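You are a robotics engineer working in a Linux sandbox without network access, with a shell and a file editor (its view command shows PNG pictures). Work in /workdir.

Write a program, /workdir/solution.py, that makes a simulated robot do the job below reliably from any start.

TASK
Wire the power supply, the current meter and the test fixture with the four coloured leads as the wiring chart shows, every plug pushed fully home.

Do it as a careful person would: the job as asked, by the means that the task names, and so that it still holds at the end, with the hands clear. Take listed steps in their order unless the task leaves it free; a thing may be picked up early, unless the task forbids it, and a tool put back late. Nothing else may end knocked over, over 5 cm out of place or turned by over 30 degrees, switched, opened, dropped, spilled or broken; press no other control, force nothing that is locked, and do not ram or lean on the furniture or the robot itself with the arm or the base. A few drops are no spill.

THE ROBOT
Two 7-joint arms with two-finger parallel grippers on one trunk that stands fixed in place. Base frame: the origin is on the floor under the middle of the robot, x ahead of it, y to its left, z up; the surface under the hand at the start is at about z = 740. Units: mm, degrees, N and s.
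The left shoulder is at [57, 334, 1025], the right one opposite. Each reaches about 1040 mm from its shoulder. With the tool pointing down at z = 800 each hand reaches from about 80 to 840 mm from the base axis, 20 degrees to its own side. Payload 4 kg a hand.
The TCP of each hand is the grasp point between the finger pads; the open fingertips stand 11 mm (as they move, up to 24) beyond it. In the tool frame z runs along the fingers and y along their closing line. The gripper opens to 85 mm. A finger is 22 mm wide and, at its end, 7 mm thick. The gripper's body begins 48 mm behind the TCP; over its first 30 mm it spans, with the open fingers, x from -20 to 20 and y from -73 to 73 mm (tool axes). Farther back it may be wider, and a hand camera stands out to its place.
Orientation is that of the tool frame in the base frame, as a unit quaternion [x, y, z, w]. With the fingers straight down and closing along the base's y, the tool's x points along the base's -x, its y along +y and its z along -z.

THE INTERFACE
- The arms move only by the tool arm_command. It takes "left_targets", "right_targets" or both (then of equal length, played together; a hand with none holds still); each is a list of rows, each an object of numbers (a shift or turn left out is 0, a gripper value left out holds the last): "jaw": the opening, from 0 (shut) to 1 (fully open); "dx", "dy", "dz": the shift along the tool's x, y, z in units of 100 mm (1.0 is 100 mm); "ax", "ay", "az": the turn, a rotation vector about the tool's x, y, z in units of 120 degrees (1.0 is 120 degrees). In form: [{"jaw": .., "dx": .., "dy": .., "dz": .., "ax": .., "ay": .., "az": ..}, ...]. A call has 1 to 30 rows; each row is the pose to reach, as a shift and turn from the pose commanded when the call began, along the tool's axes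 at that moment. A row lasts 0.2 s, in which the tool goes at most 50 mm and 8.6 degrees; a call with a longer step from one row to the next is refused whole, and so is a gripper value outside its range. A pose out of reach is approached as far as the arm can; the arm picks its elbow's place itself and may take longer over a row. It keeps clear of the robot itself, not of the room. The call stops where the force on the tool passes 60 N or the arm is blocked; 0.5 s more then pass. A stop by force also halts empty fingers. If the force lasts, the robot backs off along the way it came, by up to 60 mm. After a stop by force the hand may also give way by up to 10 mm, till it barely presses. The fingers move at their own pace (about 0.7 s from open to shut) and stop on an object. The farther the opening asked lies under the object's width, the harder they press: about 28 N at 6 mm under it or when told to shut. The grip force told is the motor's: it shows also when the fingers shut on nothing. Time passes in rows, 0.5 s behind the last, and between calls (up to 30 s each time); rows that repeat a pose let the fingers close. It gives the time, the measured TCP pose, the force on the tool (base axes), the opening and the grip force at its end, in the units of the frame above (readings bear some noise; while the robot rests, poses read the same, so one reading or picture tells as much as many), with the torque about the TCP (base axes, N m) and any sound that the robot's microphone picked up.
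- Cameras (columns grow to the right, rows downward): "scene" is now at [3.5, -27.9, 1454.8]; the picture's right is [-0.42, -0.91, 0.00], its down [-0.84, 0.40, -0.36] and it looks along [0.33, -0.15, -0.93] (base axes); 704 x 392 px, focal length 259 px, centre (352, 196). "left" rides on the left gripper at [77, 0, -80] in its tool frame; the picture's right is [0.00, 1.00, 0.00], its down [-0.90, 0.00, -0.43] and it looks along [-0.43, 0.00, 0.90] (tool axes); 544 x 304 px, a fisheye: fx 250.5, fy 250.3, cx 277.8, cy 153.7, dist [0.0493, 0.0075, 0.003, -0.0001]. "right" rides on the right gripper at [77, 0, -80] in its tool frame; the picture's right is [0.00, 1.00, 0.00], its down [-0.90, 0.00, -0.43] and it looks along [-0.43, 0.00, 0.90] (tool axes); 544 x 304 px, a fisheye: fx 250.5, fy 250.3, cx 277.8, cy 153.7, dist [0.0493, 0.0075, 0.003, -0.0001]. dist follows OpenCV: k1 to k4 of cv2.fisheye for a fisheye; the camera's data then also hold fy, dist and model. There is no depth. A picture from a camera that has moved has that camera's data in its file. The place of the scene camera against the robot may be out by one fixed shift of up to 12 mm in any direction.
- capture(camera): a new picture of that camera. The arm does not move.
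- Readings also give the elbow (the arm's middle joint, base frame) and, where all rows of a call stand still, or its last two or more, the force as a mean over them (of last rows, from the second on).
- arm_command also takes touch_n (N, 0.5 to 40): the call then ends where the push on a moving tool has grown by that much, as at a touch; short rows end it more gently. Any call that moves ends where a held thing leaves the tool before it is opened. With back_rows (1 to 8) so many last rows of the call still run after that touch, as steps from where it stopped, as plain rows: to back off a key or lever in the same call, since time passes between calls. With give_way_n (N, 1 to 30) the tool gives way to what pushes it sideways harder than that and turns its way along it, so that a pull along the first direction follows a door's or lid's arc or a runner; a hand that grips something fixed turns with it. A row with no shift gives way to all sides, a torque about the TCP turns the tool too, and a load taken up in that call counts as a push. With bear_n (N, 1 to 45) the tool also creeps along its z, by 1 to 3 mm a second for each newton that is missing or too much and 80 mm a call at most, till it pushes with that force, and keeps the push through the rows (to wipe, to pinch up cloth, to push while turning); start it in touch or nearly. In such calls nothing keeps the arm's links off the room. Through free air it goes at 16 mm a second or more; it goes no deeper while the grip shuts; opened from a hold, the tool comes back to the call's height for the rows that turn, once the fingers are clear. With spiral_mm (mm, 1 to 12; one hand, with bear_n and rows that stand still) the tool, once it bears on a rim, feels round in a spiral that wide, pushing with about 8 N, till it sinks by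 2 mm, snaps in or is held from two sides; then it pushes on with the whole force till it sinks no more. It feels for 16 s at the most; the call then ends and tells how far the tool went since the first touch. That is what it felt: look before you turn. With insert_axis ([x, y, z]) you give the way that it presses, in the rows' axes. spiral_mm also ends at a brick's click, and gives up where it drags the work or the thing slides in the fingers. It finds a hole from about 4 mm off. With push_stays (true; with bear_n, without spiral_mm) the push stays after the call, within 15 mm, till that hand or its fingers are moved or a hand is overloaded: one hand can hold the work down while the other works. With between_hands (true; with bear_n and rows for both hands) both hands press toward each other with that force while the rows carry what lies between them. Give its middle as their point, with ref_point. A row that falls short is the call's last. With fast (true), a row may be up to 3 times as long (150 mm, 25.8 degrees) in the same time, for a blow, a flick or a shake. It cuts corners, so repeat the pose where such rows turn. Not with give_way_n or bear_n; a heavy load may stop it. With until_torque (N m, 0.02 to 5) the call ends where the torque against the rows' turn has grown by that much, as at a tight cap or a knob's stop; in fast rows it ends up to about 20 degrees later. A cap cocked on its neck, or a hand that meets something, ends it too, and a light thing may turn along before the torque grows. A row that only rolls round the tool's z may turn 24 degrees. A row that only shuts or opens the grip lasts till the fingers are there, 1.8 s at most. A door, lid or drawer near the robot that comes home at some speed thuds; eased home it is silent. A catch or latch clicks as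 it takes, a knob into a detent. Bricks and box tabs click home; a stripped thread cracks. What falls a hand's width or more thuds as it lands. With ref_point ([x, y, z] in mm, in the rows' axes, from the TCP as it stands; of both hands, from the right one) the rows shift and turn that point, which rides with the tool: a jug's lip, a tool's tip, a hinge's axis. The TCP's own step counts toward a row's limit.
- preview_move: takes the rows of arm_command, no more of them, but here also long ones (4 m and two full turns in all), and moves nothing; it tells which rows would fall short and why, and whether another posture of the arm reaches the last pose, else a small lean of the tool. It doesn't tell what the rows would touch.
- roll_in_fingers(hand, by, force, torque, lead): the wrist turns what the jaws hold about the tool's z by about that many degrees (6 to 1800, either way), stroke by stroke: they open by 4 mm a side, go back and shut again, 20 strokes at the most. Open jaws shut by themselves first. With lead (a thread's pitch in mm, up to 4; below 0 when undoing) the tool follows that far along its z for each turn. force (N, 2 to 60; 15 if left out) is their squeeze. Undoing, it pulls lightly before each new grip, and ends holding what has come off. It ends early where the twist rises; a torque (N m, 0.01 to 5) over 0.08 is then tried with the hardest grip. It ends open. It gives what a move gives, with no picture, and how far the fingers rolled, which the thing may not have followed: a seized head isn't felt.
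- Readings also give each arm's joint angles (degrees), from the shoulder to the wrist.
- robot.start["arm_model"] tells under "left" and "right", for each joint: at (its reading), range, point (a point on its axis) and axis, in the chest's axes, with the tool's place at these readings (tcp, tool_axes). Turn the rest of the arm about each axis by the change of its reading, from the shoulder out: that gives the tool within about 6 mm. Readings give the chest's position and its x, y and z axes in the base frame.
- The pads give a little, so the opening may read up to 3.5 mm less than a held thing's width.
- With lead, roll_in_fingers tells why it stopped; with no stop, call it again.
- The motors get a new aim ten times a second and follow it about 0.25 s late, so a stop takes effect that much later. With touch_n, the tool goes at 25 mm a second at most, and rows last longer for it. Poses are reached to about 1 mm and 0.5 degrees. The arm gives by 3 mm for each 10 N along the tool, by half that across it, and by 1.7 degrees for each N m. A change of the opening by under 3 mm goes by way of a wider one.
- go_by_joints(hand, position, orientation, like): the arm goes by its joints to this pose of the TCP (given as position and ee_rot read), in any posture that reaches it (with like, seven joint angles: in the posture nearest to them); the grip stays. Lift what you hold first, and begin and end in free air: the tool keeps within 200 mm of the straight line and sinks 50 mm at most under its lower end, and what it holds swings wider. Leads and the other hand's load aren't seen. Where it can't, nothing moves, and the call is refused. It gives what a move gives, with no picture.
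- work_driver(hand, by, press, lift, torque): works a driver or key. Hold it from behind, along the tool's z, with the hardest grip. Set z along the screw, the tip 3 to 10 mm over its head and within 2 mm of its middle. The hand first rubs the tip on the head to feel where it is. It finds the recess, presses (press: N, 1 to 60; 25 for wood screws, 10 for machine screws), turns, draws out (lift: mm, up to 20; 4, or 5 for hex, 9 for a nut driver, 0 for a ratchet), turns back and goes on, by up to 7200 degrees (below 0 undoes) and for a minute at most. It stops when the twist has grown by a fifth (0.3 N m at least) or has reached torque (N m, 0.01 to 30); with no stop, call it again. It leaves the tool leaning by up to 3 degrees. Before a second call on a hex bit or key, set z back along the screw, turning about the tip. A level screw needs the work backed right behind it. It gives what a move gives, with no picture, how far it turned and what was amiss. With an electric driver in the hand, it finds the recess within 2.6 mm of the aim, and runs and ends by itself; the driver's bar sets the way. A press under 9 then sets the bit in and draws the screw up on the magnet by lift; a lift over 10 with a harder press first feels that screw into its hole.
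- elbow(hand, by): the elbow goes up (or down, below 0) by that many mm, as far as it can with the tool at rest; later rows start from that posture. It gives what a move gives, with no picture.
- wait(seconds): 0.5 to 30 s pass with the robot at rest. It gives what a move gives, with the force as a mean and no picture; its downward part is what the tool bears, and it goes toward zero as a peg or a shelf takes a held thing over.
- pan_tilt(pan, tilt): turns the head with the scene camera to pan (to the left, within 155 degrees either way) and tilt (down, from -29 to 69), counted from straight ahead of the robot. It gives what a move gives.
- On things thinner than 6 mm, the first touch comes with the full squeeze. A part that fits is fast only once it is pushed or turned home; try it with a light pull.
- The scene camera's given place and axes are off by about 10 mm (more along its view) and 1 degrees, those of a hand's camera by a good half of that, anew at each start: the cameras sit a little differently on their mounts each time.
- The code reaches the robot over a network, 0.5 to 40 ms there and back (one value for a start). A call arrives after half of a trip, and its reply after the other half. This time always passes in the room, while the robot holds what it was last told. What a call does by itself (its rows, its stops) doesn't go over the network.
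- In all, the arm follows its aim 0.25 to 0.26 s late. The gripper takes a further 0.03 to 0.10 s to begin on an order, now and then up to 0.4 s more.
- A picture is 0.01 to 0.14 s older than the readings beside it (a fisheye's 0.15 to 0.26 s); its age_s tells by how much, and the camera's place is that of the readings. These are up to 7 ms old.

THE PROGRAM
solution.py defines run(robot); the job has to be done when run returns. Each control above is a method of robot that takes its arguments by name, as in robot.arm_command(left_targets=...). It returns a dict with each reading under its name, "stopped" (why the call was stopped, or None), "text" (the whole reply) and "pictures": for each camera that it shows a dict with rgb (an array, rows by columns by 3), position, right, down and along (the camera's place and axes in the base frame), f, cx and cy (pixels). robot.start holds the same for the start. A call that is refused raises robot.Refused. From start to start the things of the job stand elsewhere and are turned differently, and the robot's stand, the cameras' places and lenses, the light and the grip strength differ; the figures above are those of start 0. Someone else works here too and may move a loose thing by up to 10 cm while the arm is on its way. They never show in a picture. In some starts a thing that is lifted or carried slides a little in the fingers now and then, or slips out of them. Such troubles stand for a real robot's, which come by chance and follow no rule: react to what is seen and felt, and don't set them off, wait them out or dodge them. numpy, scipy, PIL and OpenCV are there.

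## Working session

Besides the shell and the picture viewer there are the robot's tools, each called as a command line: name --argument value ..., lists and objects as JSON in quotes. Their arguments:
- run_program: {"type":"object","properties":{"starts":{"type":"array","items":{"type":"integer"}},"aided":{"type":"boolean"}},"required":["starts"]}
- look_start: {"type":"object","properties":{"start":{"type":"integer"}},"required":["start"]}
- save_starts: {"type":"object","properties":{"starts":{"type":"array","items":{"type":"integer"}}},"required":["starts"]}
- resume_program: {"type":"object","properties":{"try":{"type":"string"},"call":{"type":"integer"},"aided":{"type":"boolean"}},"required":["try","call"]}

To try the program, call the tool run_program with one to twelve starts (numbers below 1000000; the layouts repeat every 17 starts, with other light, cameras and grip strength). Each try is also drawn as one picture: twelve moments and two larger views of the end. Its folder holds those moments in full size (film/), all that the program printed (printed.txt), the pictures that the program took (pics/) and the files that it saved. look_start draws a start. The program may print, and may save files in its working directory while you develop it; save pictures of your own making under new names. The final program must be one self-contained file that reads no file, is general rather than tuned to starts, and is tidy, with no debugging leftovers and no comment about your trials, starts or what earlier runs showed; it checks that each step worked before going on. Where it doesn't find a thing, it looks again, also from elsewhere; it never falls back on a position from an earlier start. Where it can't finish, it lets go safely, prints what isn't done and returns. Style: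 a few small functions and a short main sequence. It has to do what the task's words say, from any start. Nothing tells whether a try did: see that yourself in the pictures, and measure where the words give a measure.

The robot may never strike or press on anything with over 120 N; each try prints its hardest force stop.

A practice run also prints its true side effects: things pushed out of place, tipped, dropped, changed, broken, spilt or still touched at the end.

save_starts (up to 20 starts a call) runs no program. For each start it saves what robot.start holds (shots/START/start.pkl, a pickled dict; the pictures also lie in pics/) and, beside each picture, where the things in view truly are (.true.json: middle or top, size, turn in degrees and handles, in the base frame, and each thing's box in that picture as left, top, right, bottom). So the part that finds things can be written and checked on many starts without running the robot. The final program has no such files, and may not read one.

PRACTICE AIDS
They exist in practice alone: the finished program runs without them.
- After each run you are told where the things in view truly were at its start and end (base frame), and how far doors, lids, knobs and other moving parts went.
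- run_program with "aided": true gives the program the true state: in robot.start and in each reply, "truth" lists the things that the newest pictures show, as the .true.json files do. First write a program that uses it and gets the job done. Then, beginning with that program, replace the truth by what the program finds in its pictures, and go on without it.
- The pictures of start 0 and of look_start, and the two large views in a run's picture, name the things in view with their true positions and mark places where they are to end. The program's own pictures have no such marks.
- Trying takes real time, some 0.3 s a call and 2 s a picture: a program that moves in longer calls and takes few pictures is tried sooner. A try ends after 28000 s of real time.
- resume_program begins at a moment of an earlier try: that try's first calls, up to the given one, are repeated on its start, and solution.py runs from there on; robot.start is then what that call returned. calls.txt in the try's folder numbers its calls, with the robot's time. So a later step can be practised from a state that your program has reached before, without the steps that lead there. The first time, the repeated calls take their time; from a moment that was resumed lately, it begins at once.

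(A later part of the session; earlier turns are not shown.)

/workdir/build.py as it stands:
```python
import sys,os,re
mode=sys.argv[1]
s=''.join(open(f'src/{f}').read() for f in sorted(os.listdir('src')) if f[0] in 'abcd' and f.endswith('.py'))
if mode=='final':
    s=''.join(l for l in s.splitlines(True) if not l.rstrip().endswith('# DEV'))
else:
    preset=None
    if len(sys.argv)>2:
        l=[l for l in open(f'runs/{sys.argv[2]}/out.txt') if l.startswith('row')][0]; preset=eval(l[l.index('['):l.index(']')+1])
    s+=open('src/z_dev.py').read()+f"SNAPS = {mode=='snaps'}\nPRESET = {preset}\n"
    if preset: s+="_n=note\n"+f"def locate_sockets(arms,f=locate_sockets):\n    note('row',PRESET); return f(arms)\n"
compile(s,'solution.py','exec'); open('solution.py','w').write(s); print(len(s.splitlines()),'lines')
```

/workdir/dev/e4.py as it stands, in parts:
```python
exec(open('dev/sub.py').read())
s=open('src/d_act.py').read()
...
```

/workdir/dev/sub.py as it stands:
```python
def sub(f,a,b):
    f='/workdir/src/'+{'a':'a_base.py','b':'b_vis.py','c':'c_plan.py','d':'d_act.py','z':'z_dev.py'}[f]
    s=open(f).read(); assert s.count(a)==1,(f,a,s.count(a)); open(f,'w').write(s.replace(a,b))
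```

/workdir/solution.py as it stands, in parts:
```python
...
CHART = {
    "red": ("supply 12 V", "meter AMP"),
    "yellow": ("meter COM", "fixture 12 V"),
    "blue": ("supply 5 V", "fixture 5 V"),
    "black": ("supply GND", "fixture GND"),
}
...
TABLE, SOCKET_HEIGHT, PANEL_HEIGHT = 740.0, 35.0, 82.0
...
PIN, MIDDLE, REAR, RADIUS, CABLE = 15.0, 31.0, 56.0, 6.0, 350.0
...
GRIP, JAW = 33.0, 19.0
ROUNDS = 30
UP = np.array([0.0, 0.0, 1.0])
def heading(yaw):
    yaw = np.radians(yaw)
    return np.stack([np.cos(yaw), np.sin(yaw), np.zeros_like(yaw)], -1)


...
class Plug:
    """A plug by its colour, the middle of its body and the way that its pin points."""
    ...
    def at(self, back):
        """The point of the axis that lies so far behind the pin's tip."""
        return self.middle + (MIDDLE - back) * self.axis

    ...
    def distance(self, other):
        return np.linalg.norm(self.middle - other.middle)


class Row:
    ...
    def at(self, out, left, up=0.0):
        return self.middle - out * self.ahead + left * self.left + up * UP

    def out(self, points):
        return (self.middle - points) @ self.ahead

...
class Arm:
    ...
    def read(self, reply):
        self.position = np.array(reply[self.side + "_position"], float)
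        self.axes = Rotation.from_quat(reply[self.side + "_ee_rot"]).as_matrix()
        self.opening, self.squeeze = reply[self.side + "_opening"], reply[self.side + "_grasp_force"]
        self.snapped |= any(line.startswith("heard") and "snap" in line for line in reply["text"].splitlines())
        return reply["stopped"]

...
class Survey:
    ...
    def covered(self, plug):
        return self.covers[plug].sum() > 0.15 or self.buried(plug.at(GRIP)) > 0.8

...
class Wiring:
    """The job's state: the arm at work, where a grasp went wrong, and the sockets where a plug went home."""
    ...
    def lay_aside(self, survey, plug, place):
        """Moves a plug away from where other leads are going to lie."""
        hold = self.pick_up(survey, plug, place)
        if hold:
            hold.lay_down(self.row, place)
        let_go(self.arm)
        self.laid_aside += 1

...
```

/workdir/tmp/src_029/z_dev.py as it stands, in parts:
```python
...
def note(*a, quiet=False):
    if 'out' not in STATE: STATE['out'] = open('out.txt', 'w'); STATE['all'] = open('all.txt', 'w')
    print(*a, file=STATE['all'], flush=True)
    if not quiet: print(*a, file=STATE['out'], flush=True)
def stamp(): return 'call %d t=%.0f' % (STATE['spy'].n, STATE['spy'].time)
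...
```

View /workdir/tmp/a.png

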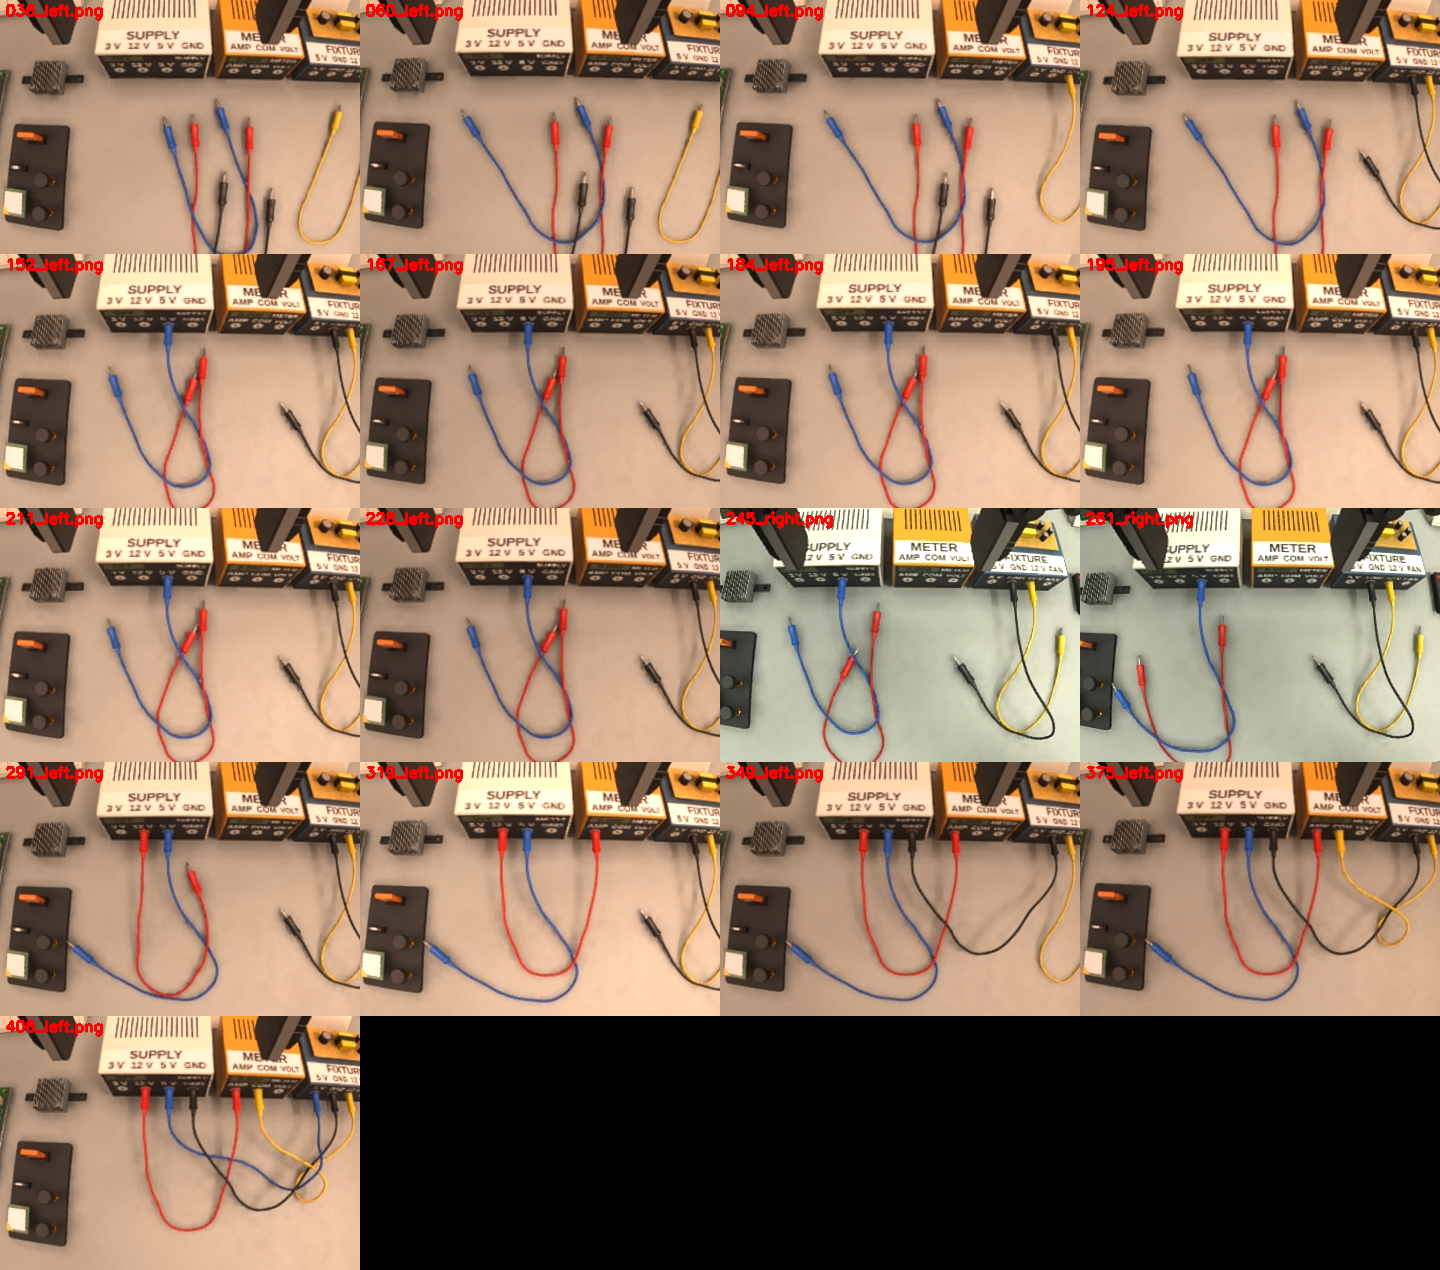

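```bash
cd /workdir; cat > dev/scramble.py <<'E'

_finish = Wiring.finish
def finish(self):
    rng = np.random.default_rng(int(self.arm.robot.start['left_position'][0] * 10))
    row = self.row
    for colour in rng.permutation(list(CHART))[:3]:
        a = rng.uniform(0, 360); shift = rng.uniform(50, 100) * heading(a); turn = rng.uniform(-40, 40); done = []
        for k in range(2):
            survey = self.survey()
            todo = [p for p in survey.loose if p.colour == colour and not survey.covered(p) and all(p.distance(d) > 15 for d in done)]
            if not todo: break
            p = todo[0]; m = p.middle + shift
            place = Plug(colour, row.at(np.clip(row.out(m), 45, 200), np.clip((m - row.middle) @ row.left, -240, 215), RADIUS - SOCKET_HEIGHT), row.yaw + turn)
            done.append(place)
            self.lay_aside(survey, p, place)
    self.laid_aside = 0
    note('SCRAMBLED', stamp())
    return _finish(self)
Wiring.finish = finish
E
python3 build.py dev; cat dev/scramble.py >> solution.py; python3 -c "compile(open('solution.py').read(),'s','exec')"; cat dev/brief.py | head -50
```

```text
1054 lines
import sys,re
# one line per attempt
for run in sys.argv[1:]:
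    print('==',run); line=''
    for l in open(f'runs/{run}/out.txt'):
        l=l.rstrip(); s=l.strip()
        s=re.sub(r"'stops so far[^']*'(, )?",'',s)
        if s.endswith(' []') and s.startswith('#'): continue
        if s.startswith('SURVEY'): 
            if line: print(line)
            m=s.split(); line=f"c{m[-2]} {m[-1]} n{m[1]}"+('' if '[]' in s else ' '+s[s.index('['):s.index(']')+1])
        elif s.startswith('loose'): line+=' cl'+''.join('%s%.1f,'%(p[0][:3],sum(p[5].values())) for p in eval(s[6:]) if sum(p[5].values())>.15)
        elif s.startswith('TAKE'): line+=' '+re.sub(r'\s+',' ',s[5:].replace('.',''))
        elif s.startswith('hover'): 
            m=s.split(); line+=f' h{m[1]} {m[3]}'; t=re.search(r"array\((.*?)\), (-?\d+), (\d+)",s)
            if t and (max(map(abs,eval(t[1])))>2.5 or abs(int(t[3])-90)>1): line+=f'T{t[1]}{t[3]}'.replace(' ','')
        elif s.startswith('down'): line+=' BLOCK'+s[5:] if 'True' in s else ''
        elif s.startswith('shut'): line+=' w'+s.split()[1]
        elif s.startswith('held'):
            m=s.split(); t=re.search(r"array\((.*?)\), (-?\d+), (\d+)",s); line+=f" H{m[1]}/{m[2]}/{m[3]}"
            if t:
                v=eval(t[1])
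                if max(map(abs,v))>2.8 or abs(int(t[3])-90)>1: line+=f'T{v}{t[3]}'.replace(' ','')
        elif s.startswith('entered'): line+=' e'+s.split()[1]
        elif s.startswith('pushed'): m=s.split(); line+=f" p{m[2]}"+('S' if 'snap' in s else '!')
        elif s.startswith('#'):
            t=re.search(r'first touch: \[(.*?)\]',s)
            if t: v=eval(t[1]); line+=f' o{v[1]},{v[2]}'
            elif 'out of reach' in s: line+=' REACH'+s.split()[1]
            else: line+=' '+s[:140]
        elif s.startswith(('stereo','plan','margins','seat','row','one')): pass
        else: line+=' '+s[:120]
    print(line)
```

run_program --starts '[200,201,202,203,204,206,207,208,210,211]'

```text
start 200: the program ran to its end; ended at 671 s after 379 calls; force stops 0; side effects: none; picture: runs/030_start200/film.png
truly, at the start (base frame, mm): blue lead middle [335.0, 158.0, 743.0]; blue plug middle [427.0, 259.0, 746.0], turned -53.0 degrees; blue plug middle [452.0, 186.0, 746.0], turned -57.0 degrees; red lead middle [322.0, 83.0, 744.0]; red plug middle [458.0, 103.0, 746.0], turned -96.0 degrees; red plug middle [429.0, 37.0, 746.0], turned -90.0 degrees; black lead middle [306.0, -97.0, 746.0]; black plug middle [400.0, -13.0, 746.0], turned -65.0 degrees; black plug middle [433.0, -83.0, 746.0], turned -65.0 degrees; yellow lead middle [235.0, -119.0, 742.0]; yellow plug middle [363.0, -135.0, 746.0], turned -115.0 degrees; yellow plug middle [330.0, -206.0, 746.0], turned -115.0 degrees; large heat sink middle [505.0, 335.0, 755.0], turned -90.0 degrees; flash module middle [404.0, 340.0, 767.0], turned -90.0 degrees; thumb nut middle [344.0, 310.0, 764.0], turned -90.0 degrees; clock cell middle [358.0, 366.0, 758.0], turned -90.0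 degrees
truly, at the end (base frame, mm): blue lead middle [395.0, 37.0, 772.0]; blue plug middle [497.0, -83.0, 776.0], turned -90.0 degrees; blue plug middle [497.0, 143.0, 776.0], turned -90.0 degrees; red lead middle [396.0, 107.0, 759.0]; red plug middle [497.0, 47.0, 776.0], turned -90.0 degrees; red plug middle [497.0, 177.0, 776.0], turned -90.0 degrees; black lead middle [411.0, -3.0, 767.0]; black plug middle [497.0, -117.0, 776.0], turned -90.0 degrees; black plug middle [497.0, 109.0, 776.0], turned -90.0 degrees; yellow lead middle [381.0, -62.0, 758.0]; yellow plug middle [497.0, 13.0, 776.0], turned -90.0 degrees; yellow plug middle [497.0, -151.0, 776.0], turned -90.0 degrees; mainboard middle [435.0, 515.0, 762.0], turned -90.0 degrees; brown mailer left back ear middle [446.0, -457.0, 741.0], turned to 0.0 degrees (shut 90.0, open 0.0); brown mailer left outer wall middle [364.0, -447.0, 741.0], turned to -0.0 degrees (shut 90.0, open 0.0); flash module middle [404.0, 340.0, 767.0], turned -90.0 degrees
truly, parts that move: brown mailer left inner wall turns from 90 (shut) to 0 (open) degrees: 0 at the start, 0 to 0 on the way, 0 at the end; brown mailer left back ear turns from 90 (shut) to 0 (open) degrees: 0 at the start, 0 to 0 on the way, 0 at the end; brown mailer left outer wall turns from 90 (shut) to 0 (open) degrees: -0 at the start, -0 to -0 on the way, -0 at the end; brown mailer left wall top turns from 90 (shut) to 0 (open) degrees: 0 at the start, 0 to 0 on the way, 0 at the end; brown mailer back wall turns from 90 (shut) to 0 (open) degrees: -0 at the start, -0 to -0 on the way, -0 at the end
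All four leads are plugged in as the chart shows.

start 201: the program ran to its end; ended at 775 s after 419 calls; force stops 0; side effects: none; picture: runs/030_start201/film.png
truly, at the start (base frame, mm): blue lead middle [296.0, 181.0, 742.0]; blue plug middle [421.0, 214.0, 746.0], turned -93.0 degrees; blue plug middle [417.0, 136.0, 746.0], turned -93.0 degrees; red lead middle [302.0, 73.0, 742.0]; red plug middle [430.0, 95.0, 746.0], turned -98.0 degrees; red plug middle [419.0, 17.0, 746.0], turned -98.0 degrees; black lead middle [318.0, -52.0, 742.0]; black plug middle [440.0, -13.0, 746.0], turned -90.0 degrees; black plug middle [440.0, -91.0, 746.0], turned -90.0 degrees; yellow lead middle [324.0, -193.0, 742.0]; yellow plug middle [443.0, -144.0, 746.0], turned -85.0 degrees; yellow plug middle [450.0, -222.0, 746.0], turned -85.0 degrees; thumb nut middle [344.0, 310.0, 764.0], turned -90.0 degrees; flash module middle [404.0, 340.0, 767.0], turned -90.0 degrees; thumb nut middle [298.0, 310.0, 764.0], turned -90.0 degrees; remote middle [500.0, -287.0, 748.0], turned -4.0 degrees
truly, at the end (base frame, mm): blue lead middle [400.0, 31.0, 768.0]; blue plug middle [497.0, -83.0, 776.0], turned -90.0 degrees; blue plug middle [497.0, 143.0, 776.0], turned -90.0 degrees; red lead middle [379.0, 118.0, 761.0]; red plug middle [497.0, 177.0, 776.0], turned -90.0 degrees; red plug middle [497.0, 47.0, 776.0], turned -90.0 degrees; black lead middle [389.0, -5.0, 759.0]; black plug middle [497.0, 109.0, 776.0], turned -90.0 degrees; black plug middle [497.0, -117.0, 776.0], turned -90.0 degrees; yellow lead middle [401.0, -71.0, 761.0]; yellow plug middle [497.0, -151.0, 776.0], turned -90.0 degrees; yellow plug middle [497.0, 13.0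, 776.0], turned -90.0 degrees; mainboard middle [435.0, 515.0, 762.0], turned -90.0 degrees; brown mailer left back ear middle [446.0, -457.0, 741.0], turned to 0.0 degrees (shut 90.0, open 0.0); brown mailer left outer wall middle [364.0, -447.0, 741.0], turned to -0.0 degrees (shut 90.0, open 0.0); flash module middle [404.0, 340.0, 767.0], turned -90.0 degrees
truly, parts that move: brown mailer left inner wall turns from 90 (shut) to 0 (open) degrees: 0 at the start, 0 to 0 on the way, 0 at the end; brown mailer left back ear turns from 90 (shut) to 0 (open) degrees: 0 at the start, 0 to 0 on the way, 0 at the end; brown mailer left outer wall turns from 90 (shut) to 0 (open) degrees: -0 at the start, -0 to -0 on the way, -0 at the end; brown mailer left wall top turns from 90 (shut) to 0 (open) degrees: 0 at the start, 0 to 0 on the way, 0 at the end; brown mailer back wall turns from 90 (shut) to 0 (open) degrees: -0 at the start, -0 to -0 on the way, -0 at the end
All four leads are plugged in as the chart shows.

start 202: the program ran to its end; ended at 677 s after 387 calls; force stops 0; side effects: none; picture: runs/030_start202/film.png
truly, at the start (base frame, mm): blue lead middle [289.0, 174.0, 742.0]; blue plug middle [409.0, 223.0, 746.0], turned -85.0 degrees; blue plug middle [415.0, 145.0, 746.0], turned -85.0 degrees; red lead middle [308.0, 43.0, 742.0]; red plug middle [426.0, 96.0, 746.0], turned -83.0 degrees; red plug middle [435.0, 18.0, 746.0], turned -83.0 degrees; black lead middle [281.0, -50.0, 742.0]; black plug middle [406.0, -17.0, 746.0], turned -93.0 degrees; black plug middle [402.0, -95.0, 746.0], turned -93.0 degrees; yellow lead middle [249.0, -168.0, 742.0]; yellow plug middle [374.0, -139.0, 746.0], turned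 -94.0 degrees; yellow plug middle [368.0, -216.0, 746.0], turned -94.0 degrees; flash module middle [404.0, 340.0, 767.0], turned -90.0 degrees; thumb nut middle [344.0, 310.0, 764.0], turned -90.0 degrees; large heat sink middle [505.0, 335.0, 755.0], turned -90.0 degrees; clock cell middle [358.0, 366.0, 758.0], turned -90.0 degrees
truly, at the end (base frame, mm): blue lead middle [400.0, 31.0, 767.0]; blue plug middle [497.0, -83.0, 776.0], turned -90.0 degrees; blue plug middle [497.0, 143.0, 776.0], turned -90.0 degrees; red lead middle [378.0, 111.0, 758.0]; red plug middle [497.0, 177.0, 776.0], turned -90.0 degrees; red plug middle [497.0, 47.0, 776.0], turned -90.0 degrees; black lead middle [389.0, -4.0, 759.0]; black plug middle [497.0, 109.0, 776.0], turned -90.0 degrees; black plug middle [497.0, -117.0, 776.0], turned -90.0 degrees; yellow lead middle [384.0, -56.0, 758.0]; yellow plug middle [497.0, 13.0, 776.0], turned -90.0 degrees; yellow plug middle [497.0, -151.0, 776.0], turned -90.0 degrees; mainboard middle [435.0, 515.0, 762.0], turned -90.0 degrees; brown mailer left back ear middle [446.0, -457.0, 741.0], turned to 0.0 degrees (shut 90.0, open 0.0); brown mailer left outer wall middle [364.0, -447.0, 741.0], turned to -0.0 degrees (shut 90.0, open 0.0); flash module middle [404.0, 340.0, 767.0], turned -90.0 degrees
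truly, parts that move: brown mailer left back ear turns from 90 (shut) to 0 (open) degrees: 0 at the start, 0 to 0 on the way, 0 at the end; brown mailer left outer wall turns from 90 (shut) to 0 (open) degrees: -0 at the start, -0 to -0 on the way, -0 at the end; brown mailer left wall top turns from 90 (shut) to 0 (open) degrees: 0 at the start, 0 to 0 on the way, 0 at the end; brown mailer back wall turns from 90 (shut) to 0 (open) degrees: -0 at the start, -0 to -0 on the way, -0 at the end; brown mailer left inner wall turns from 90 (shut) to 0 (open) degrees: 0 at the start, 0 to 0 on the way, 0 at the end; brown mailer left front ear turns from 90 (shut) to 0 (open) degrees: -0 at the start, -0 to -0 on the way, -0 at the end
All four leads are plugged in as the chart shows.

start 203: the program ran to its end; ended at 1360 s after 650 calls; force stops 0; side effects: none; picture: runs/030_start203/film.png
truly, at the start (base frame, mm): blue lead middle [379.0, 161.0, 742.0]; blue plug middle [486.0, 233.0, 746.0], turned -74.0 degrees; blue plug middle [508.0, 158.0, 746.0], turned -74.0 degrees; red lead middle [428.0, 22.0, 742.0]; red plug middle [530.0, 101.0, 746.0], turned -70.0 degrees; red plug middle [558.0, 28.0, 746.0], turned -70.0 degrees; black lead middle [351.0, 3.0, 743.0]; black plug middle [476.0, 43.0, 746.0], turned -87.0 degrees; black plug middle [472.0, -32.0, 746.0], turned -88.0 degrees; yellow lead middle [377.0, -165.0, 742.0]; yellow plug middle [506.0, -164.0, 746.0], turned -107.0 degrees; yellow plug middle [483.0, -239.0, 746.0], turned -107.0 degrees; thumb nut middle [444.0, 310.0, 764.0], turned -90.0 degrees; thumb nut middle [398.0, 310.0, 764.0], turned -90.0 degrees; flash module middle [504.0, 340.0, 767.0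], turned -90.0 degrees; processor middle [406.0, 364.0, 761.0], turned -90.0 degrees
truly, at the end (base frame, mm): blue lead middle [511.0, 31.0, 759.0]; blue plug middle [597.0, 143.0, 776.0], turned -90.0 degrees; blue plug middle [597.0, -83.0, 776.0], turned -90.0 degrees; red lead middle [542.0, 67.0, 761.0]; red plug middle [597.0, 47.0, 776.0], turned -90.0 degrees; red plug middle [597.0, 177.0, 776.0], turned -90.0 degrees; black lead middle [522.0, 5.0, 763.0]; black plug middle [597.0, -117.0, 776.0], turned -90.0 degrees; black plug middle [597.0, 109.0, 776.0], turned -90.0 degrees; yellow lead middle [487.0, -77.0, 770.0]; yellow plug middle [597.0, -151.0, 776.0], turned 90.0 degrees; yellow plug middle [597.0, 13.0, 776.0], turned -90.0 degrees; brown mailer left front ear middle [382.0, -457.0, 741.0], turned to -0.0 degrees (shut 90.0, open 0.0); brown mailer left outer wall middle [464.0, -447.0, 741.0], turned to -0.0 degrees (shut 90.0, open 0.0); processor middle [406.0, 364.0, 761.0], turned -90.0 degrees; clock cell middle [458.0, 366.0, 758.0], turned -90.0 degrees
truly, parts that move: brown mailer left inner wall turns from 90 (shut) to 0 (open) degrees: 0 at the start, 0 to 0 on the way, 0 at the end; brown mailer left front ear turns from 90 (shut) to 0 (open) degrees: -0 at the start, -0 to -0 on the way, -0 at the end; brown mailer left outer wall turns from 90 (shut) to 0 (open) degrees: -0 at the start, -0 to -0 on the way, -0 at the end; brown mailer left wall top turns from 90 (shut) to 0 (open) degrees: 0 at the start, 0 to 0 on the way, 0 at the end; brown mailer front wall turns from 90 (shut) to 0 (open) degrees: 0 at the start, 0 to 0 on the way, 0 at the end
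All four leads are plugged in as the chart shows.

start 204: the program ran to its end; ended at 801 s after 424 calls; force stops 0; side effects: none; picture: runs/030_start204/film.png
truly, at the start (base frame, mm): blue lead middle [294.0, 209.0, 742.0]; blue plug middle [423.0, 216.0, 746.0], turned -104.0 degrees; blue plug middle [403.0, 140.0, 746.0], turned -104.0 degrees; red lead middle [324.0, 88.0, 742.0]; red plug middle [453.0, 102.0, 746.0], turned -101.0 degrees; red plug middle [437.0, 26.0, 746.0], turned -101.0 degrees; black lead middle [246.0, 11.0, 742.0]; black plug middle [373.0, -9.0, 746.0], turned -116.0 degrees; black plug middle [339.0, -79.0, 746.0], turned -116.0 degrees; yellow lead middle [327.0, -172.0, 742.0]; yellow plug middle [402.0, -68.0, 746.0], turned -53.0 degrees; yellow plug middle [449.0, -130.0, 746.0], turned -53.0 degrees; thumb nut middle [344.0, 310.0, 764.0], turned -90.0 degrees; flash module middle [404.0, 340.0, 767.0], turned -90.0 degrees; thumb nut middle [298.0, 310.0, 764.0], turned -90.0 degrees; large heat sink middle [505.0, 335.0, 755.0], turned -90.0 degrees
truly, at the end (base frame, mm): blue lead middle [420.0, 19.0, 770.0]; blue plug middle [497.0, 143.0, 776.0], turned -89.0 degrees; blue plug middle [497.0, -83.0, 776.0], turned -90.0 degrees; red lead middle [390.0, 78.0, 757.0]; red plug middle [497.0, 177.0, 776.0], turned -90.0 degrees; red plug middle [497.0, 47.0, 776.0], turned -90.0 degrees; black lead middle [421.0, -7.0, 774.0]; black plug middle [497.0, -117.0, 776.0], turned -90.0 degrees; black plug middle [497.0, 109.0, 776.0], turned -91.0 degrees; yellow lead middle [404.0, -73.0, 762.0]; yellow plug middle [497.0, -151.0, 776.0], turned -90.0 degrees; yellow plug middle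 [497.0, 13.0, 776.0], turned -90.0 degrees; mainboard middle [435.0, 515.0, 762.0], turned -90.0 degrees; brown mailer left back ear middle [446.0, -457.0, 741.0], turned to 0.0 degrees (shut 90.0, open 0.0); brown mailer left outer wall middle [364.0, -447.0, 741.0], turned to -0.0 degrees (shut 90.0, open 0.0); flash module middle [404.0, 340.0, 767.0], turned -90.0 degrees
truly, parts that move: brown mailer left back ear turns from 90 (shut) to 0 (open) degrees: 0 at the start, 0 to 0 on the way, 0 at the end; brown mailer left outer wall turns from 90 (shut) to 0 (open) degrees: -0 at the start, -0 to -0 on the way, -0 at the end; brown mailer left wall top turns from 90 (shut) to 0 (open) degrees: 0 at the start, 0 to 0 on the way, 0 at the end; brown mailer back wall turns from 90 (shut) to 0 (open) degrees: -0 at the start, -0 to -0 on the way, -0 at the end; brown mailer left inner wall turns from 90 (shut) to 0 (open) degrees: 0 at the start, 0 to 0 on the way, 0 at the end
All four leads are plugged in as the chart shows.

start 206: the program ran to its end; ended at 910 s after 461 calls; force stops 0; side effects: none; picture: runs/030_start206/film.png
truly, at the start (base frame, mm): blue lead middle [373.0, 174.0, 742.0]; blue plug middle [502.0, 181.0, 746.0], turned -105.0 degrees; blue plug middle [482.0, 105.0, 746.0], turned -105.0 degrees; red lead middle [408.0, 9.0, 742.0]; red plug middle [526.0, 63.0, 746.0], turned -83.0 degrees; red plug middle [536.0, -14.0, 746.0], turned -83.0 degrees; black lead middle [347.0, -38.0, 743.0]; black plug middle [462.0, 20.0, 746.0], turned -81.0 degrees; black plug middle [475.0, -57.0, 746.0], turned -81.0 degrees; yellow lead middle [328.0, -157.0, 742.0]; yellow plug middle [452.0, -121.0, 746.0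], turned -92.0 degrees; yellow plug middle [450.0, -199.0, 746.0], turned -92.0 degrees; remote middle [600.0, -337.0, 748.0], turned -4.0 degrees; brown mailer left inner wall middle [464.0, -432.0, 741.0], turned to 0.0 degrees (shut 90.0, open 0.0); cartridge middle [590.0, -430.0, 748.0], turned -86.0 degrees; thumb nut middle [444.0, 260.0, 764.0], turned -90.0 degrees
truly, at the end (base frame, mm): blue lead middle [501.0, -17.0, 768.0]; blue plug middle [597.0, -133.0, 776.0], turned -90.0 degrees; blue plug middle [597.0, 93.0, 776.0], turned -90.0 degrees; red lead middle [481.0, 48.0, 758.0]; red plug middle [597.0, 127.0, 776.0], turned -90.0 degrees; red plug middle [597.0, -3.0, 776.0], turned -90.0 degrees; black lead middle [489.0, -55.0, 758.0]; black plug middle [597.0, 59.0, 776.0], turned -90.0 degrees; black plug middle [598.0, -167.0, 776.0], turned -90.0 degrees; yellow lead middle [481.0, -120.0, 758.0]; yellow plug middle [597.0, -37.0, 776.0], turned -90.0 degrees; yellow plug middle [597.0, -201.0, 776.0], turned -90.0 degrees; brown mailer left front ear middle [383.0, -506.0, 741.0], turned to -0.0 degrees (shut 90.0, open 0.0); brown mailer left wall top middle [464.0, -464.0, 741.0], turned to 0.0 degrees (shut 90.0, open 0.0); brown mailer left outer wall middle [464.0, -497.0, 741.0], turned to -0.0 degrees (shut 90.0, open 0.0); brown mailer left inner wall middle [464.0, -432.0, 741.0], turned to 0.0 degrees (shut 90.0, open 0.0)
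truly, parts that move: brown mailer left inner wall turns from 90 (shut) to 0 (open) degrees: 0 at the start, 0 to 0 on the way, 0 at the end; brown mailer left front ear turns from 90 (shut) to 0 (open) degrees: -0 at the start, -0 to -0 on the way, -0 at the end; brown mailer left outer wall turns from 90 (shut) to 0 (open) degrees: -0 at the start, -0 to -0 on the way, -0 at the end; brown mailer left wall top turns from 90 (shut) to 0 (open) degrees: 0 at the start, 0 to 0 on the way, 0 at the end
All four leads are plugged in as the chart shows.

start 207: the program ran to its end; ended at 693 s after 379 calls; force stops 0; side effects: none; picture: runs/030_start207/film.png
truly, at the start (base frame, mm): blue lead middle [329.0, 331.0, 742.0]; blue plug middle [458.0, 334.0, 746.0], turned -106.0 degrees; blue plug middle [436.0, 259.0, 746.0], turned -106.0 degrees; red lead middle [272.0, 138.0, 742.0]; red plug middle [382.0, 206.0, 746.0], turned -76.0 degrees; red plug middle [401.0, 130.0, 746.0], turned -76.0 degrees; black lead middle [307.0, 21.0, 742.0]; black plug middle [419.0, 86.0, 746.0], turned -77.0 degrees; black plug middle [436.0, 9.0, 746.0], turned -77.0 degrees; yellow lead middle [342.0, -95.0, 742.0]; yellow plug middle [463.0, -52.0, 746.0], turned -88.0 degrees; yellow plug middle [466.0, -130.0, 746.0], turned -88.0 degrees; thumb nut middle [344.0, 410.0, 764.0], turned -90.0 degrees; flash module middle [404.0, 440.0, 767.0], turned -90.0 degrees; thumb nut middle [298.0, 410.0, 764.0], turned -90.0 degrees; large heat sink middle [505.0, 435.0, 755.0], turned -90.0 degrees
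truly, at the end (base frame, mm): blue lead middle [400.0, 134.0, 769.0]; blue plug middle [497.0, 17.0, 776.0], turned -90.0 degrees; blue plug middle [497.0, 243.0, 776.0], turned -90.0 degrees; red lead middle [394.0, 210.0, 759.0]; red plug middle [497.0, 147.0, 776.0], turned -90.0 degrees; red plug middle [497.0, 277.0, 776.0], turned -90.0 degrees; black lead middle [389.0, 96.0, 758.0]; black plug middle [497.0, 209.0, 776.0], turned -90.0 degrees; black plug middle [497.0, -17.0, 776.0], turned -90.0 degrees; yellow lead middle [400.0, 27.0, 761.0]; yellow plug middle [497.0, -51.0, 776.0], turned -90.0 degrees; yellow plug middle [497.0, 113.0, 776.0], turned -90.0 degrees; flash module middle [404.0, 440.0, 767.0], turned -90.0 degrees; thumb nut middle [344.0, 410.0, 764.0], turned -90.0 degrees; clock cell middle [358.0, 466.0, 758.0], turned -90.0 degrees; brown mailer back wall middle [447.0, -465.0, 741.0], turned to -0.0 degrees (shut 90.0, open 0.0)
truly, parts that move: brown mailer back wall turns from 90 (shut) to 0 (open) degrees: -0 at the start, -0 to -0 on the way, -0 at the end; brown mailer right back ear turns from 90 (shut) to 0 (open) degrees: 0 at the start, 0 to 0 on the way, 0 at the end; brown mailer lid turns from 90 (shut) to 0 (open) degrees: 0 at the start, 0 to 0 on the way, 0 at the end; brown mailer left inner wall turns from 90 (shut) to 0 (open) degrees: 0 at the start, 0 to 0 on the way, 0 at the end
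All four leads are plugged in as the chart shows.

start 208: the program ran to its end; ended at 891 s after 419 calls; force stops 0; side effects: none; picture: runs/030_start208/film.png
truly, at the start (base frame, mm): blue lead middle [336.0, 140.0, 742.0]; blue plug middle [465.0, 134.0, 746.0], turned -110.0 degrees; blue plug middle [438.0, 61.0, 746.0], turned -110.0 degrees; red lead middle [385.0, -2.0, 742.0]; red plug middle [501.0, 62.0, 746.0], turned -84.0 degrees; red plug middle [509.0, -15.0, 746.0], turned -84.0 degrees; black lead middle [323.0, -207.0, 742.0]; black plug middle [413.0, -116.0, 746.0], turned -65.0 degrees; black plug middle [451.0, -184.0, 746.0], turned -63.0 degrees; yellow lead middle [316.0, -253.0, 744.0]; yellow plug middle [445.0, -255.0, 746.0], turned -100.0 degrees; yellow plug middle [426.0, -311.0, 746.0], turned -102.0 degrees; remote middle [550.0, -387.0, 748.0], turned -4.0 degrees; cartridge middle [540.0, -480.0, 748.0], turned -86.0 degrees; dongle middle [625.0, -467.0, 748.0], turned -95.0 degrees; thumb nut middle [394.0, 210.0, 764.0], turned -90.0 degrees
truly, at the end (base frame, mm): blue lead middle [451.0, -66.0, 765.0]; blue plug middle [548.0, -183.0, 776.0], turned -90.0 degrees; blue plug middle [547.0, 43.0, 776.0], turned -90.0 degrees; red lead middle [443.0, 12.0, 758.0]; red plug middle [547.0, -53.0, 776.0], turned -90.0 degrees; red plug middle [547.0, 77.0, 776.0], turned -90.0 degrees; black lead middle [439.0, -103.0, 759.0]; black plug middle [547.0, 9.0, 776.0], turned -90.0 degrees; black plug middle [548.0, -217.0, 776.0], turned -90.0 degrees; yellow lead middle [431.0, -168.0, 761.0]; yellow plug middle [547.0, -87.0, 776.0], turned -90.0 degrees; yellow plug middle [548.0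, -251.0, 776.0], turned -90.0 degrees; brown mailer left inner wall middle [414.0, -482.0, 741.0], turned to 0.0 degrees (shut 90.0, open 0.0); brown mailer left wall top middle [414.0, -514.0, 741.0], turned to 0.0 degrees (shut 90.0, open 0.0); brown mailer left outer wall middle [414.0, -547.0, 741.0], turned to -0.0 degrees (shut 90.0, open 0.0); mainboard middle [485.0, 415.0, 762.0], turned -90.0 degrees
truly, parts that move: brown mailer left inner wall turns from 90 (shut) to 0 (open) degrees: 0 at the start, 0 to 0 on the way, 0 at the end; brown mailer left wall top turns from 90 (shut) to 0 (open) degrees: 0 at the start, 0 to 0 on the way, 0 at the end; brown mailer left outer wall turns from 90 (shut) to 0 (open) degrees: -0 at the start, -0 to -0 on the way, -0 at the end; brown mailer left front ear turns from 90 (shut) to 0 (open) degrees: -0 at the start, -0 to -0 on the way, -0 at the end
All four leads are plugged in as the chart shows.

start 210: the program ran to its end; ended at 783 s after 412 calls; force stops 0; side effects: none; picture: runs/030_start210/film.png
truly, at the start (base frame, mm): blue lead middle [365.0, 216.0, 742.0]; blue plug middle [494.0, 215.0, 746.0], turned -108.0 degrees; blue plug middle [470.0, 141.0, 746.0], turned -108.0 degrees; red lead middle [350.0, 43.0, 742.0]; red plug middle [468.0, 95.0, 746.0], turned -83.0 degrees; red plug middle [476.0, 18.0, 746.0], turned -84.0 degrees; black lead middle [368.0, -52.0, 742.0]; black plug middle [490.0, -13.0, 746.0], turned -90.0 degrees; black plug middle [491.0, -91.0, 746.0], turned -90.0 degrees; yellow lead middle [392.0, -207.0, 742.0]; yellow plug middle [511.0, -158.0, 746.0], turned -86.0 degrees; yellow plug middle [517.0, -236.0, 746.0], turned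 -86.0 degrees; thumb nut middle [394.0, 310.0, 764.0], turned -90.0 degrees; thumb nut middle [348.0, 310.0, 764.0], turned -90.0 degrees; flash module middle [454.0, 340.0, 767.0], turned -90.0 degrees; processor middle [356.0, 364.0, 761.0], turned -90.0 degrees
truly, at the end (base frame, mm): blue lead middle [444.0, 36.0, 764.0]; blue plug middle [547.0, -83.0, 776.0], turned -91.0 degrees; blue plug middle [547.0, 143.0, 776.0], turned -90.0 degrees; red lead middle [440.0, 76.0, 759.0]; red plug middle [547.0, 177.0, 776.0], turned -90.0 degrees; red plug middle [547.0, 47.0, 776.0], turned -90.0 degrees; black lead middle [463.0, -2.0, 762.0]; black plug middle [547.0, -117.0, 776.0], turned -90.0 degrees; black plug middle [547.0, 109.0, 776.0], turned -90.0 degrees; yellow lead middle [430.0, -67.0, 761.0]; yellow plug middle [547.0, 13.0, 776.0], turned -90.0 degrees; yellow plug middle [547.0, -151.0, 776.0], turned -90.0 degrees; brown mailer left outer wall middle [414.0, -447.0, 741.0], turned to -0.0 degrees (shut 90.0, open 0.0); mainboard middle [485.0, 515.0, 762.0], turned -90.0 degrees; brown mailer left wall top middle [414.0, -414.0, 741.0], turned to 0.0 degrees (shut 90.0, open 0.0); brown mailer left back ear middle [496.0, -456.0, 741.0], turned to 0.0 degrees (shut 90.0, open 0.0)
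truly, parts that move: brown mailer left inner wall turns from 90 (shut) to 0 (open) degrees: 0 at the start, 0 to 0 on the way, 0 at the end; brown mailer left outer wall turns from 90 (shut) to 0 (open) degrees: -0 at the start, -0 to -0 on the way, -0 at the end; brown mailer left wall top turns from 90 (shut) to 0 (open) degrees: 0 at the start, 0 to 0 on the way, 0 at the end; brown mailer left back ear turns from 90 (shut) to 0 (open) degrees: 0 at the start, 0 to 0 on the way, 0 at the end; brown mailer left front ear turns from 90 (shut) to 0 (open) degrees: -0 at the start, -0 to -0 on the way, -0 at the end
All four leads are plugged in as the chart shows.

start 211: the program ran to its end; ended at 836 s after 442 calls; force stops 0; side effects: none; picture: runs/030_start211/film.png
truly, at the start (base frame, mm): blue lead middle [363.0, 235.0, 742.0]; blue plug middle [492.0, 239.0, 746.0], turned -109.0 degrees; blue plug middle [467.0, 165.0, 746.0], turned -109.0 degrees; red lead middle [353.0, 109.0, 742.0]; red plug middle [482.0, 117.0, 746.0], turned -104.0 degrees; red plug middle [464.0, 42.0, 746.0], turned -104.0 degrees; black lead middle [314.0, -94.0, 743.0]; black plug middle [410.0, -7.0, 746.0], turned -65.0 degrees; black plug middle [442.0, -78.0, 746.0], turned -65.0 degrees; yellow lead middle [367.0, -132.0, 743.0]; yellow plug middle [494.0, -151.0, 746.0], turned -116.0 degrees; yellow plug middle [460.0, -222.0, 746.0], turned -116.0 degrees; remote middle [550.0, -287.0, 748.0], turned -4.0 degrees; cartridge middle [540.0, -380.0, 748.0], turned -86.0 degrees; dongle middle [625.0, -367.0, 748.0], turned -95.0 degrees; brown mailer left inner wall middle [414.0, -382.0, 741.0], turned to 0.0 degrees (shut 90.0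, open 0.0)
truly, at the end (base frame, mm): blue lead middle [441.0, 21.0, 761.0]; blue plug middle [547.0, 143.0, 776.0], turned -90.0 degrees; blue plug middle [547.0, -83.0, 776.0], turned -90.0 degrees; red lead middle [427.0, 109.0, 760.0]; red plug middle [547.0, 177.0, 776.0], turned -90.0 degrees; red plug middle [547.0, 47.0, 776.0], turned -89.0 degrees; black lead middle [439.0, -6.0, 759.0]; black plug middle [547.0, 109.0, 776.0], turned -90.0 degrees; black plug middle [547.0, -117.0, 776.0], turned -90.0 degrees; yellow lead middle [455.0, -61.0, 760.0]; yellow plug middle [547.0, -151.0, 776.0], turned -90.0 degrees; yellow plug middle [547.0, 13.0, 776.0], turned -90.0 degrees; brown mailer left outer wall middle [414.0, -447.0, 741.0], turned to -0.0 degrees (shut 90.0, open 0.0); mainboard middle [485.0, 515.0, 762.0], turned -90.0 degrees; clock cell middle [408.0, 366.0, 758.0], turned -90.0 degrees; brown mailer left wall top middle [414.0, -414.0, 741.0], turned to 0.0 degrees (shut 90.0, open 0.0)
truly, parts that move: brown mailer left inner wall turns from 90 (shut) to 0 (open) degrees: 0 at the start, 0 to 0 on the way, 0 at the end; brown mailer left outer wall turns from 90 (shut) to 0 (open) degrees: -0 at the start, -0 to -0 on the way, -0 at the end; brown mailer left wall top turns from 90 (shut) to 0 (open) degrees: 0 at the start, 0 to 0 on the way, 0 at the end; brown mailer left back ear turns from 90 (shut) to 0 (open) degrees: 0 at the start, 0 to 0 on the way, 0 at the end
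All four leads are plugged in as the chart shows.
```

```bash
cd /workdir; python3 build.py final; for r in $(ls runs | grep ^030); do echo -n "$r: $(grep -c '^SURVEY' runs/$r/out.txt) "; done; echo; python3 dev/brief.py 030_start203 | tail -n +2 | cut -c1-170
```

```text
963 lines
030_start200: 10 030_start201: 11 030_start202: 10 030_start203: 26 030_start204: 11 030_start206: 14 030_start207: 10 030_start208: 15 030_start210: 13 030_start211: 15 
 cl ASIDE yellow [-107. -175.  -32.] [-171. -197.  -29.] h0.99 z6.0/0 w12.4 laid [-171. -197.    8.] cl ASIDE yellow [-142. -247.  -30.] [-200. -240.  -29.] h0.99 z6.1/0 
c155 t=281 n0 ASIDE blue [-95. 144. -29.] [-80. 210. -29.] h0.98 z6.0/0 w12.2 laid [-80. 209.   7.] clred1.6,yel0.2,blu1.0,
c175 t=331 n0 black [-133 98 -31] 21 fixture GND h0.9 z6.0/-0 w12.4 H0.94/1.1/-4 e4.0 o-0.4,0.7 p15.4S clyel0.2,bla1.6,
c199 t=404 n1 ASIDE red [-82.  87. -29.] [-80. 210. -29.] h0.98 z6.2/0 BLOCK[ 0.1 -1.7  1.4] [-0.4  0.6  0.6] True w12.1 # 211 arm_command ['stopped in row 1 (left hand):
c219 t=442 n1 ASIDE blue [-151.  113.  -28.] [-140.  210.  -29.] h0.99 z6.1/0 w12.4 laid [-140.  209.    8.] clred0.5,yel0.3,blu0.6,bla1.2,
c241 t=485 n1 red [-53 11 -29] 25 supply 12 V h0.98 z6.0/0 w12.4 H0.91/0.6/2 e4.5 o-0.3,0.2 p15.3S clred2.4,yel0.3,bla0.4,
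c267 t=537 n2 ASIDE blue [-133.  181.  -29.] [-110.  210.  -29.] h0.87 z6.0/-0 w11.8 laid [-110.  209.    7.] clred2.2,yel0.3,
c287 t=574 n2 blue [-29 113 -28] 38 fixture 5 V h0.97 z6.0/0 w12.4 backed 12.4 [ 0.4 -0.1  0.3] H0.94/-1.0/2 e3.6 o-0.1,-0.2 p15.3S clyel0.4,bla0.3,
c315 t=628 n3 yellow [-199 -240 -32] 3 meter COM h0.99 z6.1/0 w11.9 H0.92/1.3/0 e4.4 o-0.1,0.3 p15.5S clbla0.3,
c340 t=680 n4 yellow [-153 -174 -30] -68 fixture 12 V h0.99 z6.0/0 w11.8 H0.93/0.3/-1 e4.4 o0.3,0.3 p15.5S clbla0.3,
c369 t=733 n5 black [-119 126 -30] 94 supply GND drag 10 0.73 [-39. -23.   0.] 0.36 w3.5 FAILED clred1.9,bla3.0,
c385 t=772 n5 blue [-138 159 -29] 59 supply 5 V h0.99 z6.0/0 w12.4 H0.89/0.9/5 e3.4 o0.2,0.6 p14.9S clred1.6,bla1.4,
c412 t=822 n6 black [-149 120 -30] 109 supply GND drag 18 1.52 [-92. -25.   0.] 0.99 w2.1 FAILED clbla2.6,
c427 t=859 n6 black [-80 129 -30] 71 supply GND drag 12 1.14 [  1. -70.   0.] 1.33 w2.7 FAILED clbla2.6,
c442 t=888 n6 black [-69 69 -30] 74 supply GND drag 10 1.88 [-53. -46.   0.] 1.76 w2.3 FAILED clbla1.5,
c457 t=917 n6 black [-62 31 -29] 48 supply GND drag 6 2.2 [-44.  11.   0.] 1.05 w2.7 FAILED cl
c472 t=949 n6 black [-93 53 -31] 61 supply GND drag 4 1.36 [-88.  35.   0.] 0.96 w2.9 FAILED clbla0.6,
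c489 t=979 n6 black [-142 92 -30] 76 supply GND drag 12 1.09 [-91. -28.   0.] 0.49 w2.8 FAILED clbla2.2,
c504 t=1010 n6 ['fixture 5 V'] black [-83 98 -31] 45 supply GND drag 10 1.12 [ 23. -39.   0.] 1.25 w2.6 FAILED clbla1.8,
c519 t=1039 n6 ['supply 5 V', 'fixture 5 V'] black [-67 66 -30] 37 supply GND drag 6 1.11 [-33. -30.   0.] 0.59 w2.8 FAILED cl
c536 t=1068 n6 ['fixture 5 V'] black [-84 53 -30] 40 supply GND drag 10 1.41 [-59. -38.   0.] 2.23 w2.9 FAILED cl missing 6 1 clbla0.6,
c556 t=1110 n6 ['supply 5 V', 'fixture 5 V'] black [-130 86 -31] 63 supply GND drag 4 2.38 [-87. -38.   0.] -0.38 w2.5 FAILED cl
c571 t=1143 n6 ['supply 5 V', 'fixture 5 V'] black [-139 91 -32] 66 supply GND h0.94 z6.0/0 w12.2 H0.94/1.9/-4 e4.2 o-0.1,0.6 p15.7S cl
c597 t=1194 n7 ['supply 5 V', 'fixture 5 V'] red [-245 -99 -30] -142 meter AMP h0.98 z6.0/0 w12.4 H0.87/0.5/3 e4.3 o-0.3,0.4 p15.8S cl
c621 t=1257 n8 ['supply 5 V', 'fixture 5 V'] AGAIN supply 5 V False w12.4 o0.1,0.9 p16.3! o0.5,-1.0 p16.3! cl
c635 t=1302 n8 ['fixture 5 V'] AGAIN fixture 5 V False w12.2 o0.7,1.4 p15.4! o0.3,-1.3 p15.7! cl
c649 t=1350 n8 END call 650 t=1360
```

```bash
cd /workdir; python3 - <<'E'
exec(open('dev/sub.py').read())
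sub('a','ROUNDS = 30','ROUNDS = 50')
E
python3 build.py final; diff solution.py tmp/final_029.py; grep -nE "note\(|tag\(|snap\(|DEV|open\(|truth|pickle|SCRAM" solution.py; cp solution.py tmp/final_031.py; cp -r src tmp/src_031; tail -42 solution.py; python3 -c "
import random; random.seed(5)
print([17*random.randrange(200,58000)+k for k in range(17)])"
```

```text
963 lines
35c35
< ROUNDS = 50
---
> ROUNDS = 30
            self.draw_clear(survey, plug)
        elif self.plug_in(survey, plug, socket):
            self.felt.add(socket)
        if socket not in self.felt:
            self.troubles.append(plug.middle)

    def step(self, survey, doubtful):
        """Does the next thing that a survey shows to be needed."""
        cost, moves = plan_order(survey, self.troubles)
        aside = self.laid_aside < 4 and plan_aside(survey, self.troubles, cost)
        if aside:
            self.lay_aside(survey, *aside)
        elif moves:
            self.take_on(survey, *moves[0])
        elif doubtful:
            self.push_again(survey, min(doubtful, key=self.pushed_again.count))

    def finish(self):
        """Looks and acts in turn; returns the sockets that aren't done at the last look."""
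        for rounds_left in range(ROUNDS, -1, -1):
            survey = self.survey()
            doubtful = [socket for socket, gap in survey.gaps().items()
                        if socket not in self.felt or gap > (0.9 if self.pushed_again.count(socket) < 2 else 2.2)]
            missing = doubtful + [socket for socket in WIRED if socket not in survey.seated]
            if not missing or not rounds_left:
                return missing
            try:
                self.step(survey, doubtful)
            except self.arm.robot.Refused:
                let_go(self.arm)


def run(robot):
    arms = [Arm(robot, "left"), Arm(robot, "right")]
    row = locate_sockets(arms)
    missing = Wiring(arms, row).finish() if row else WIRED
    for arm in arms:
        arm.park()
    if missing:
        print("Not done: no plug is known to be home in " + ", ".join(missing) + ".")
    else:
        print("All four leads are plugged in as the chart shows.")
[697374, 287981, 829823, 402835, 889325, 772638, 940939, 827720, 729835, 593921, 35710, 939652, 522167, 867914, 280871, 726442, 61182]
```

```bash
cd /workdir && cmp solution.py tmp/final_031.py && wc -l solution.py && ls runs | tail -20
```

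```text
963 solution.py
029_start1035
029_start1055
029_start1062
029_start1063
029_start1080
029_start1083
029_start1107
029_start1109
029_start1128
029_start161803
030_start200
030_start201
030_start202
030_start203
030_start204
030_start206
030_start207
030_start208
030_start210
030_start211
```

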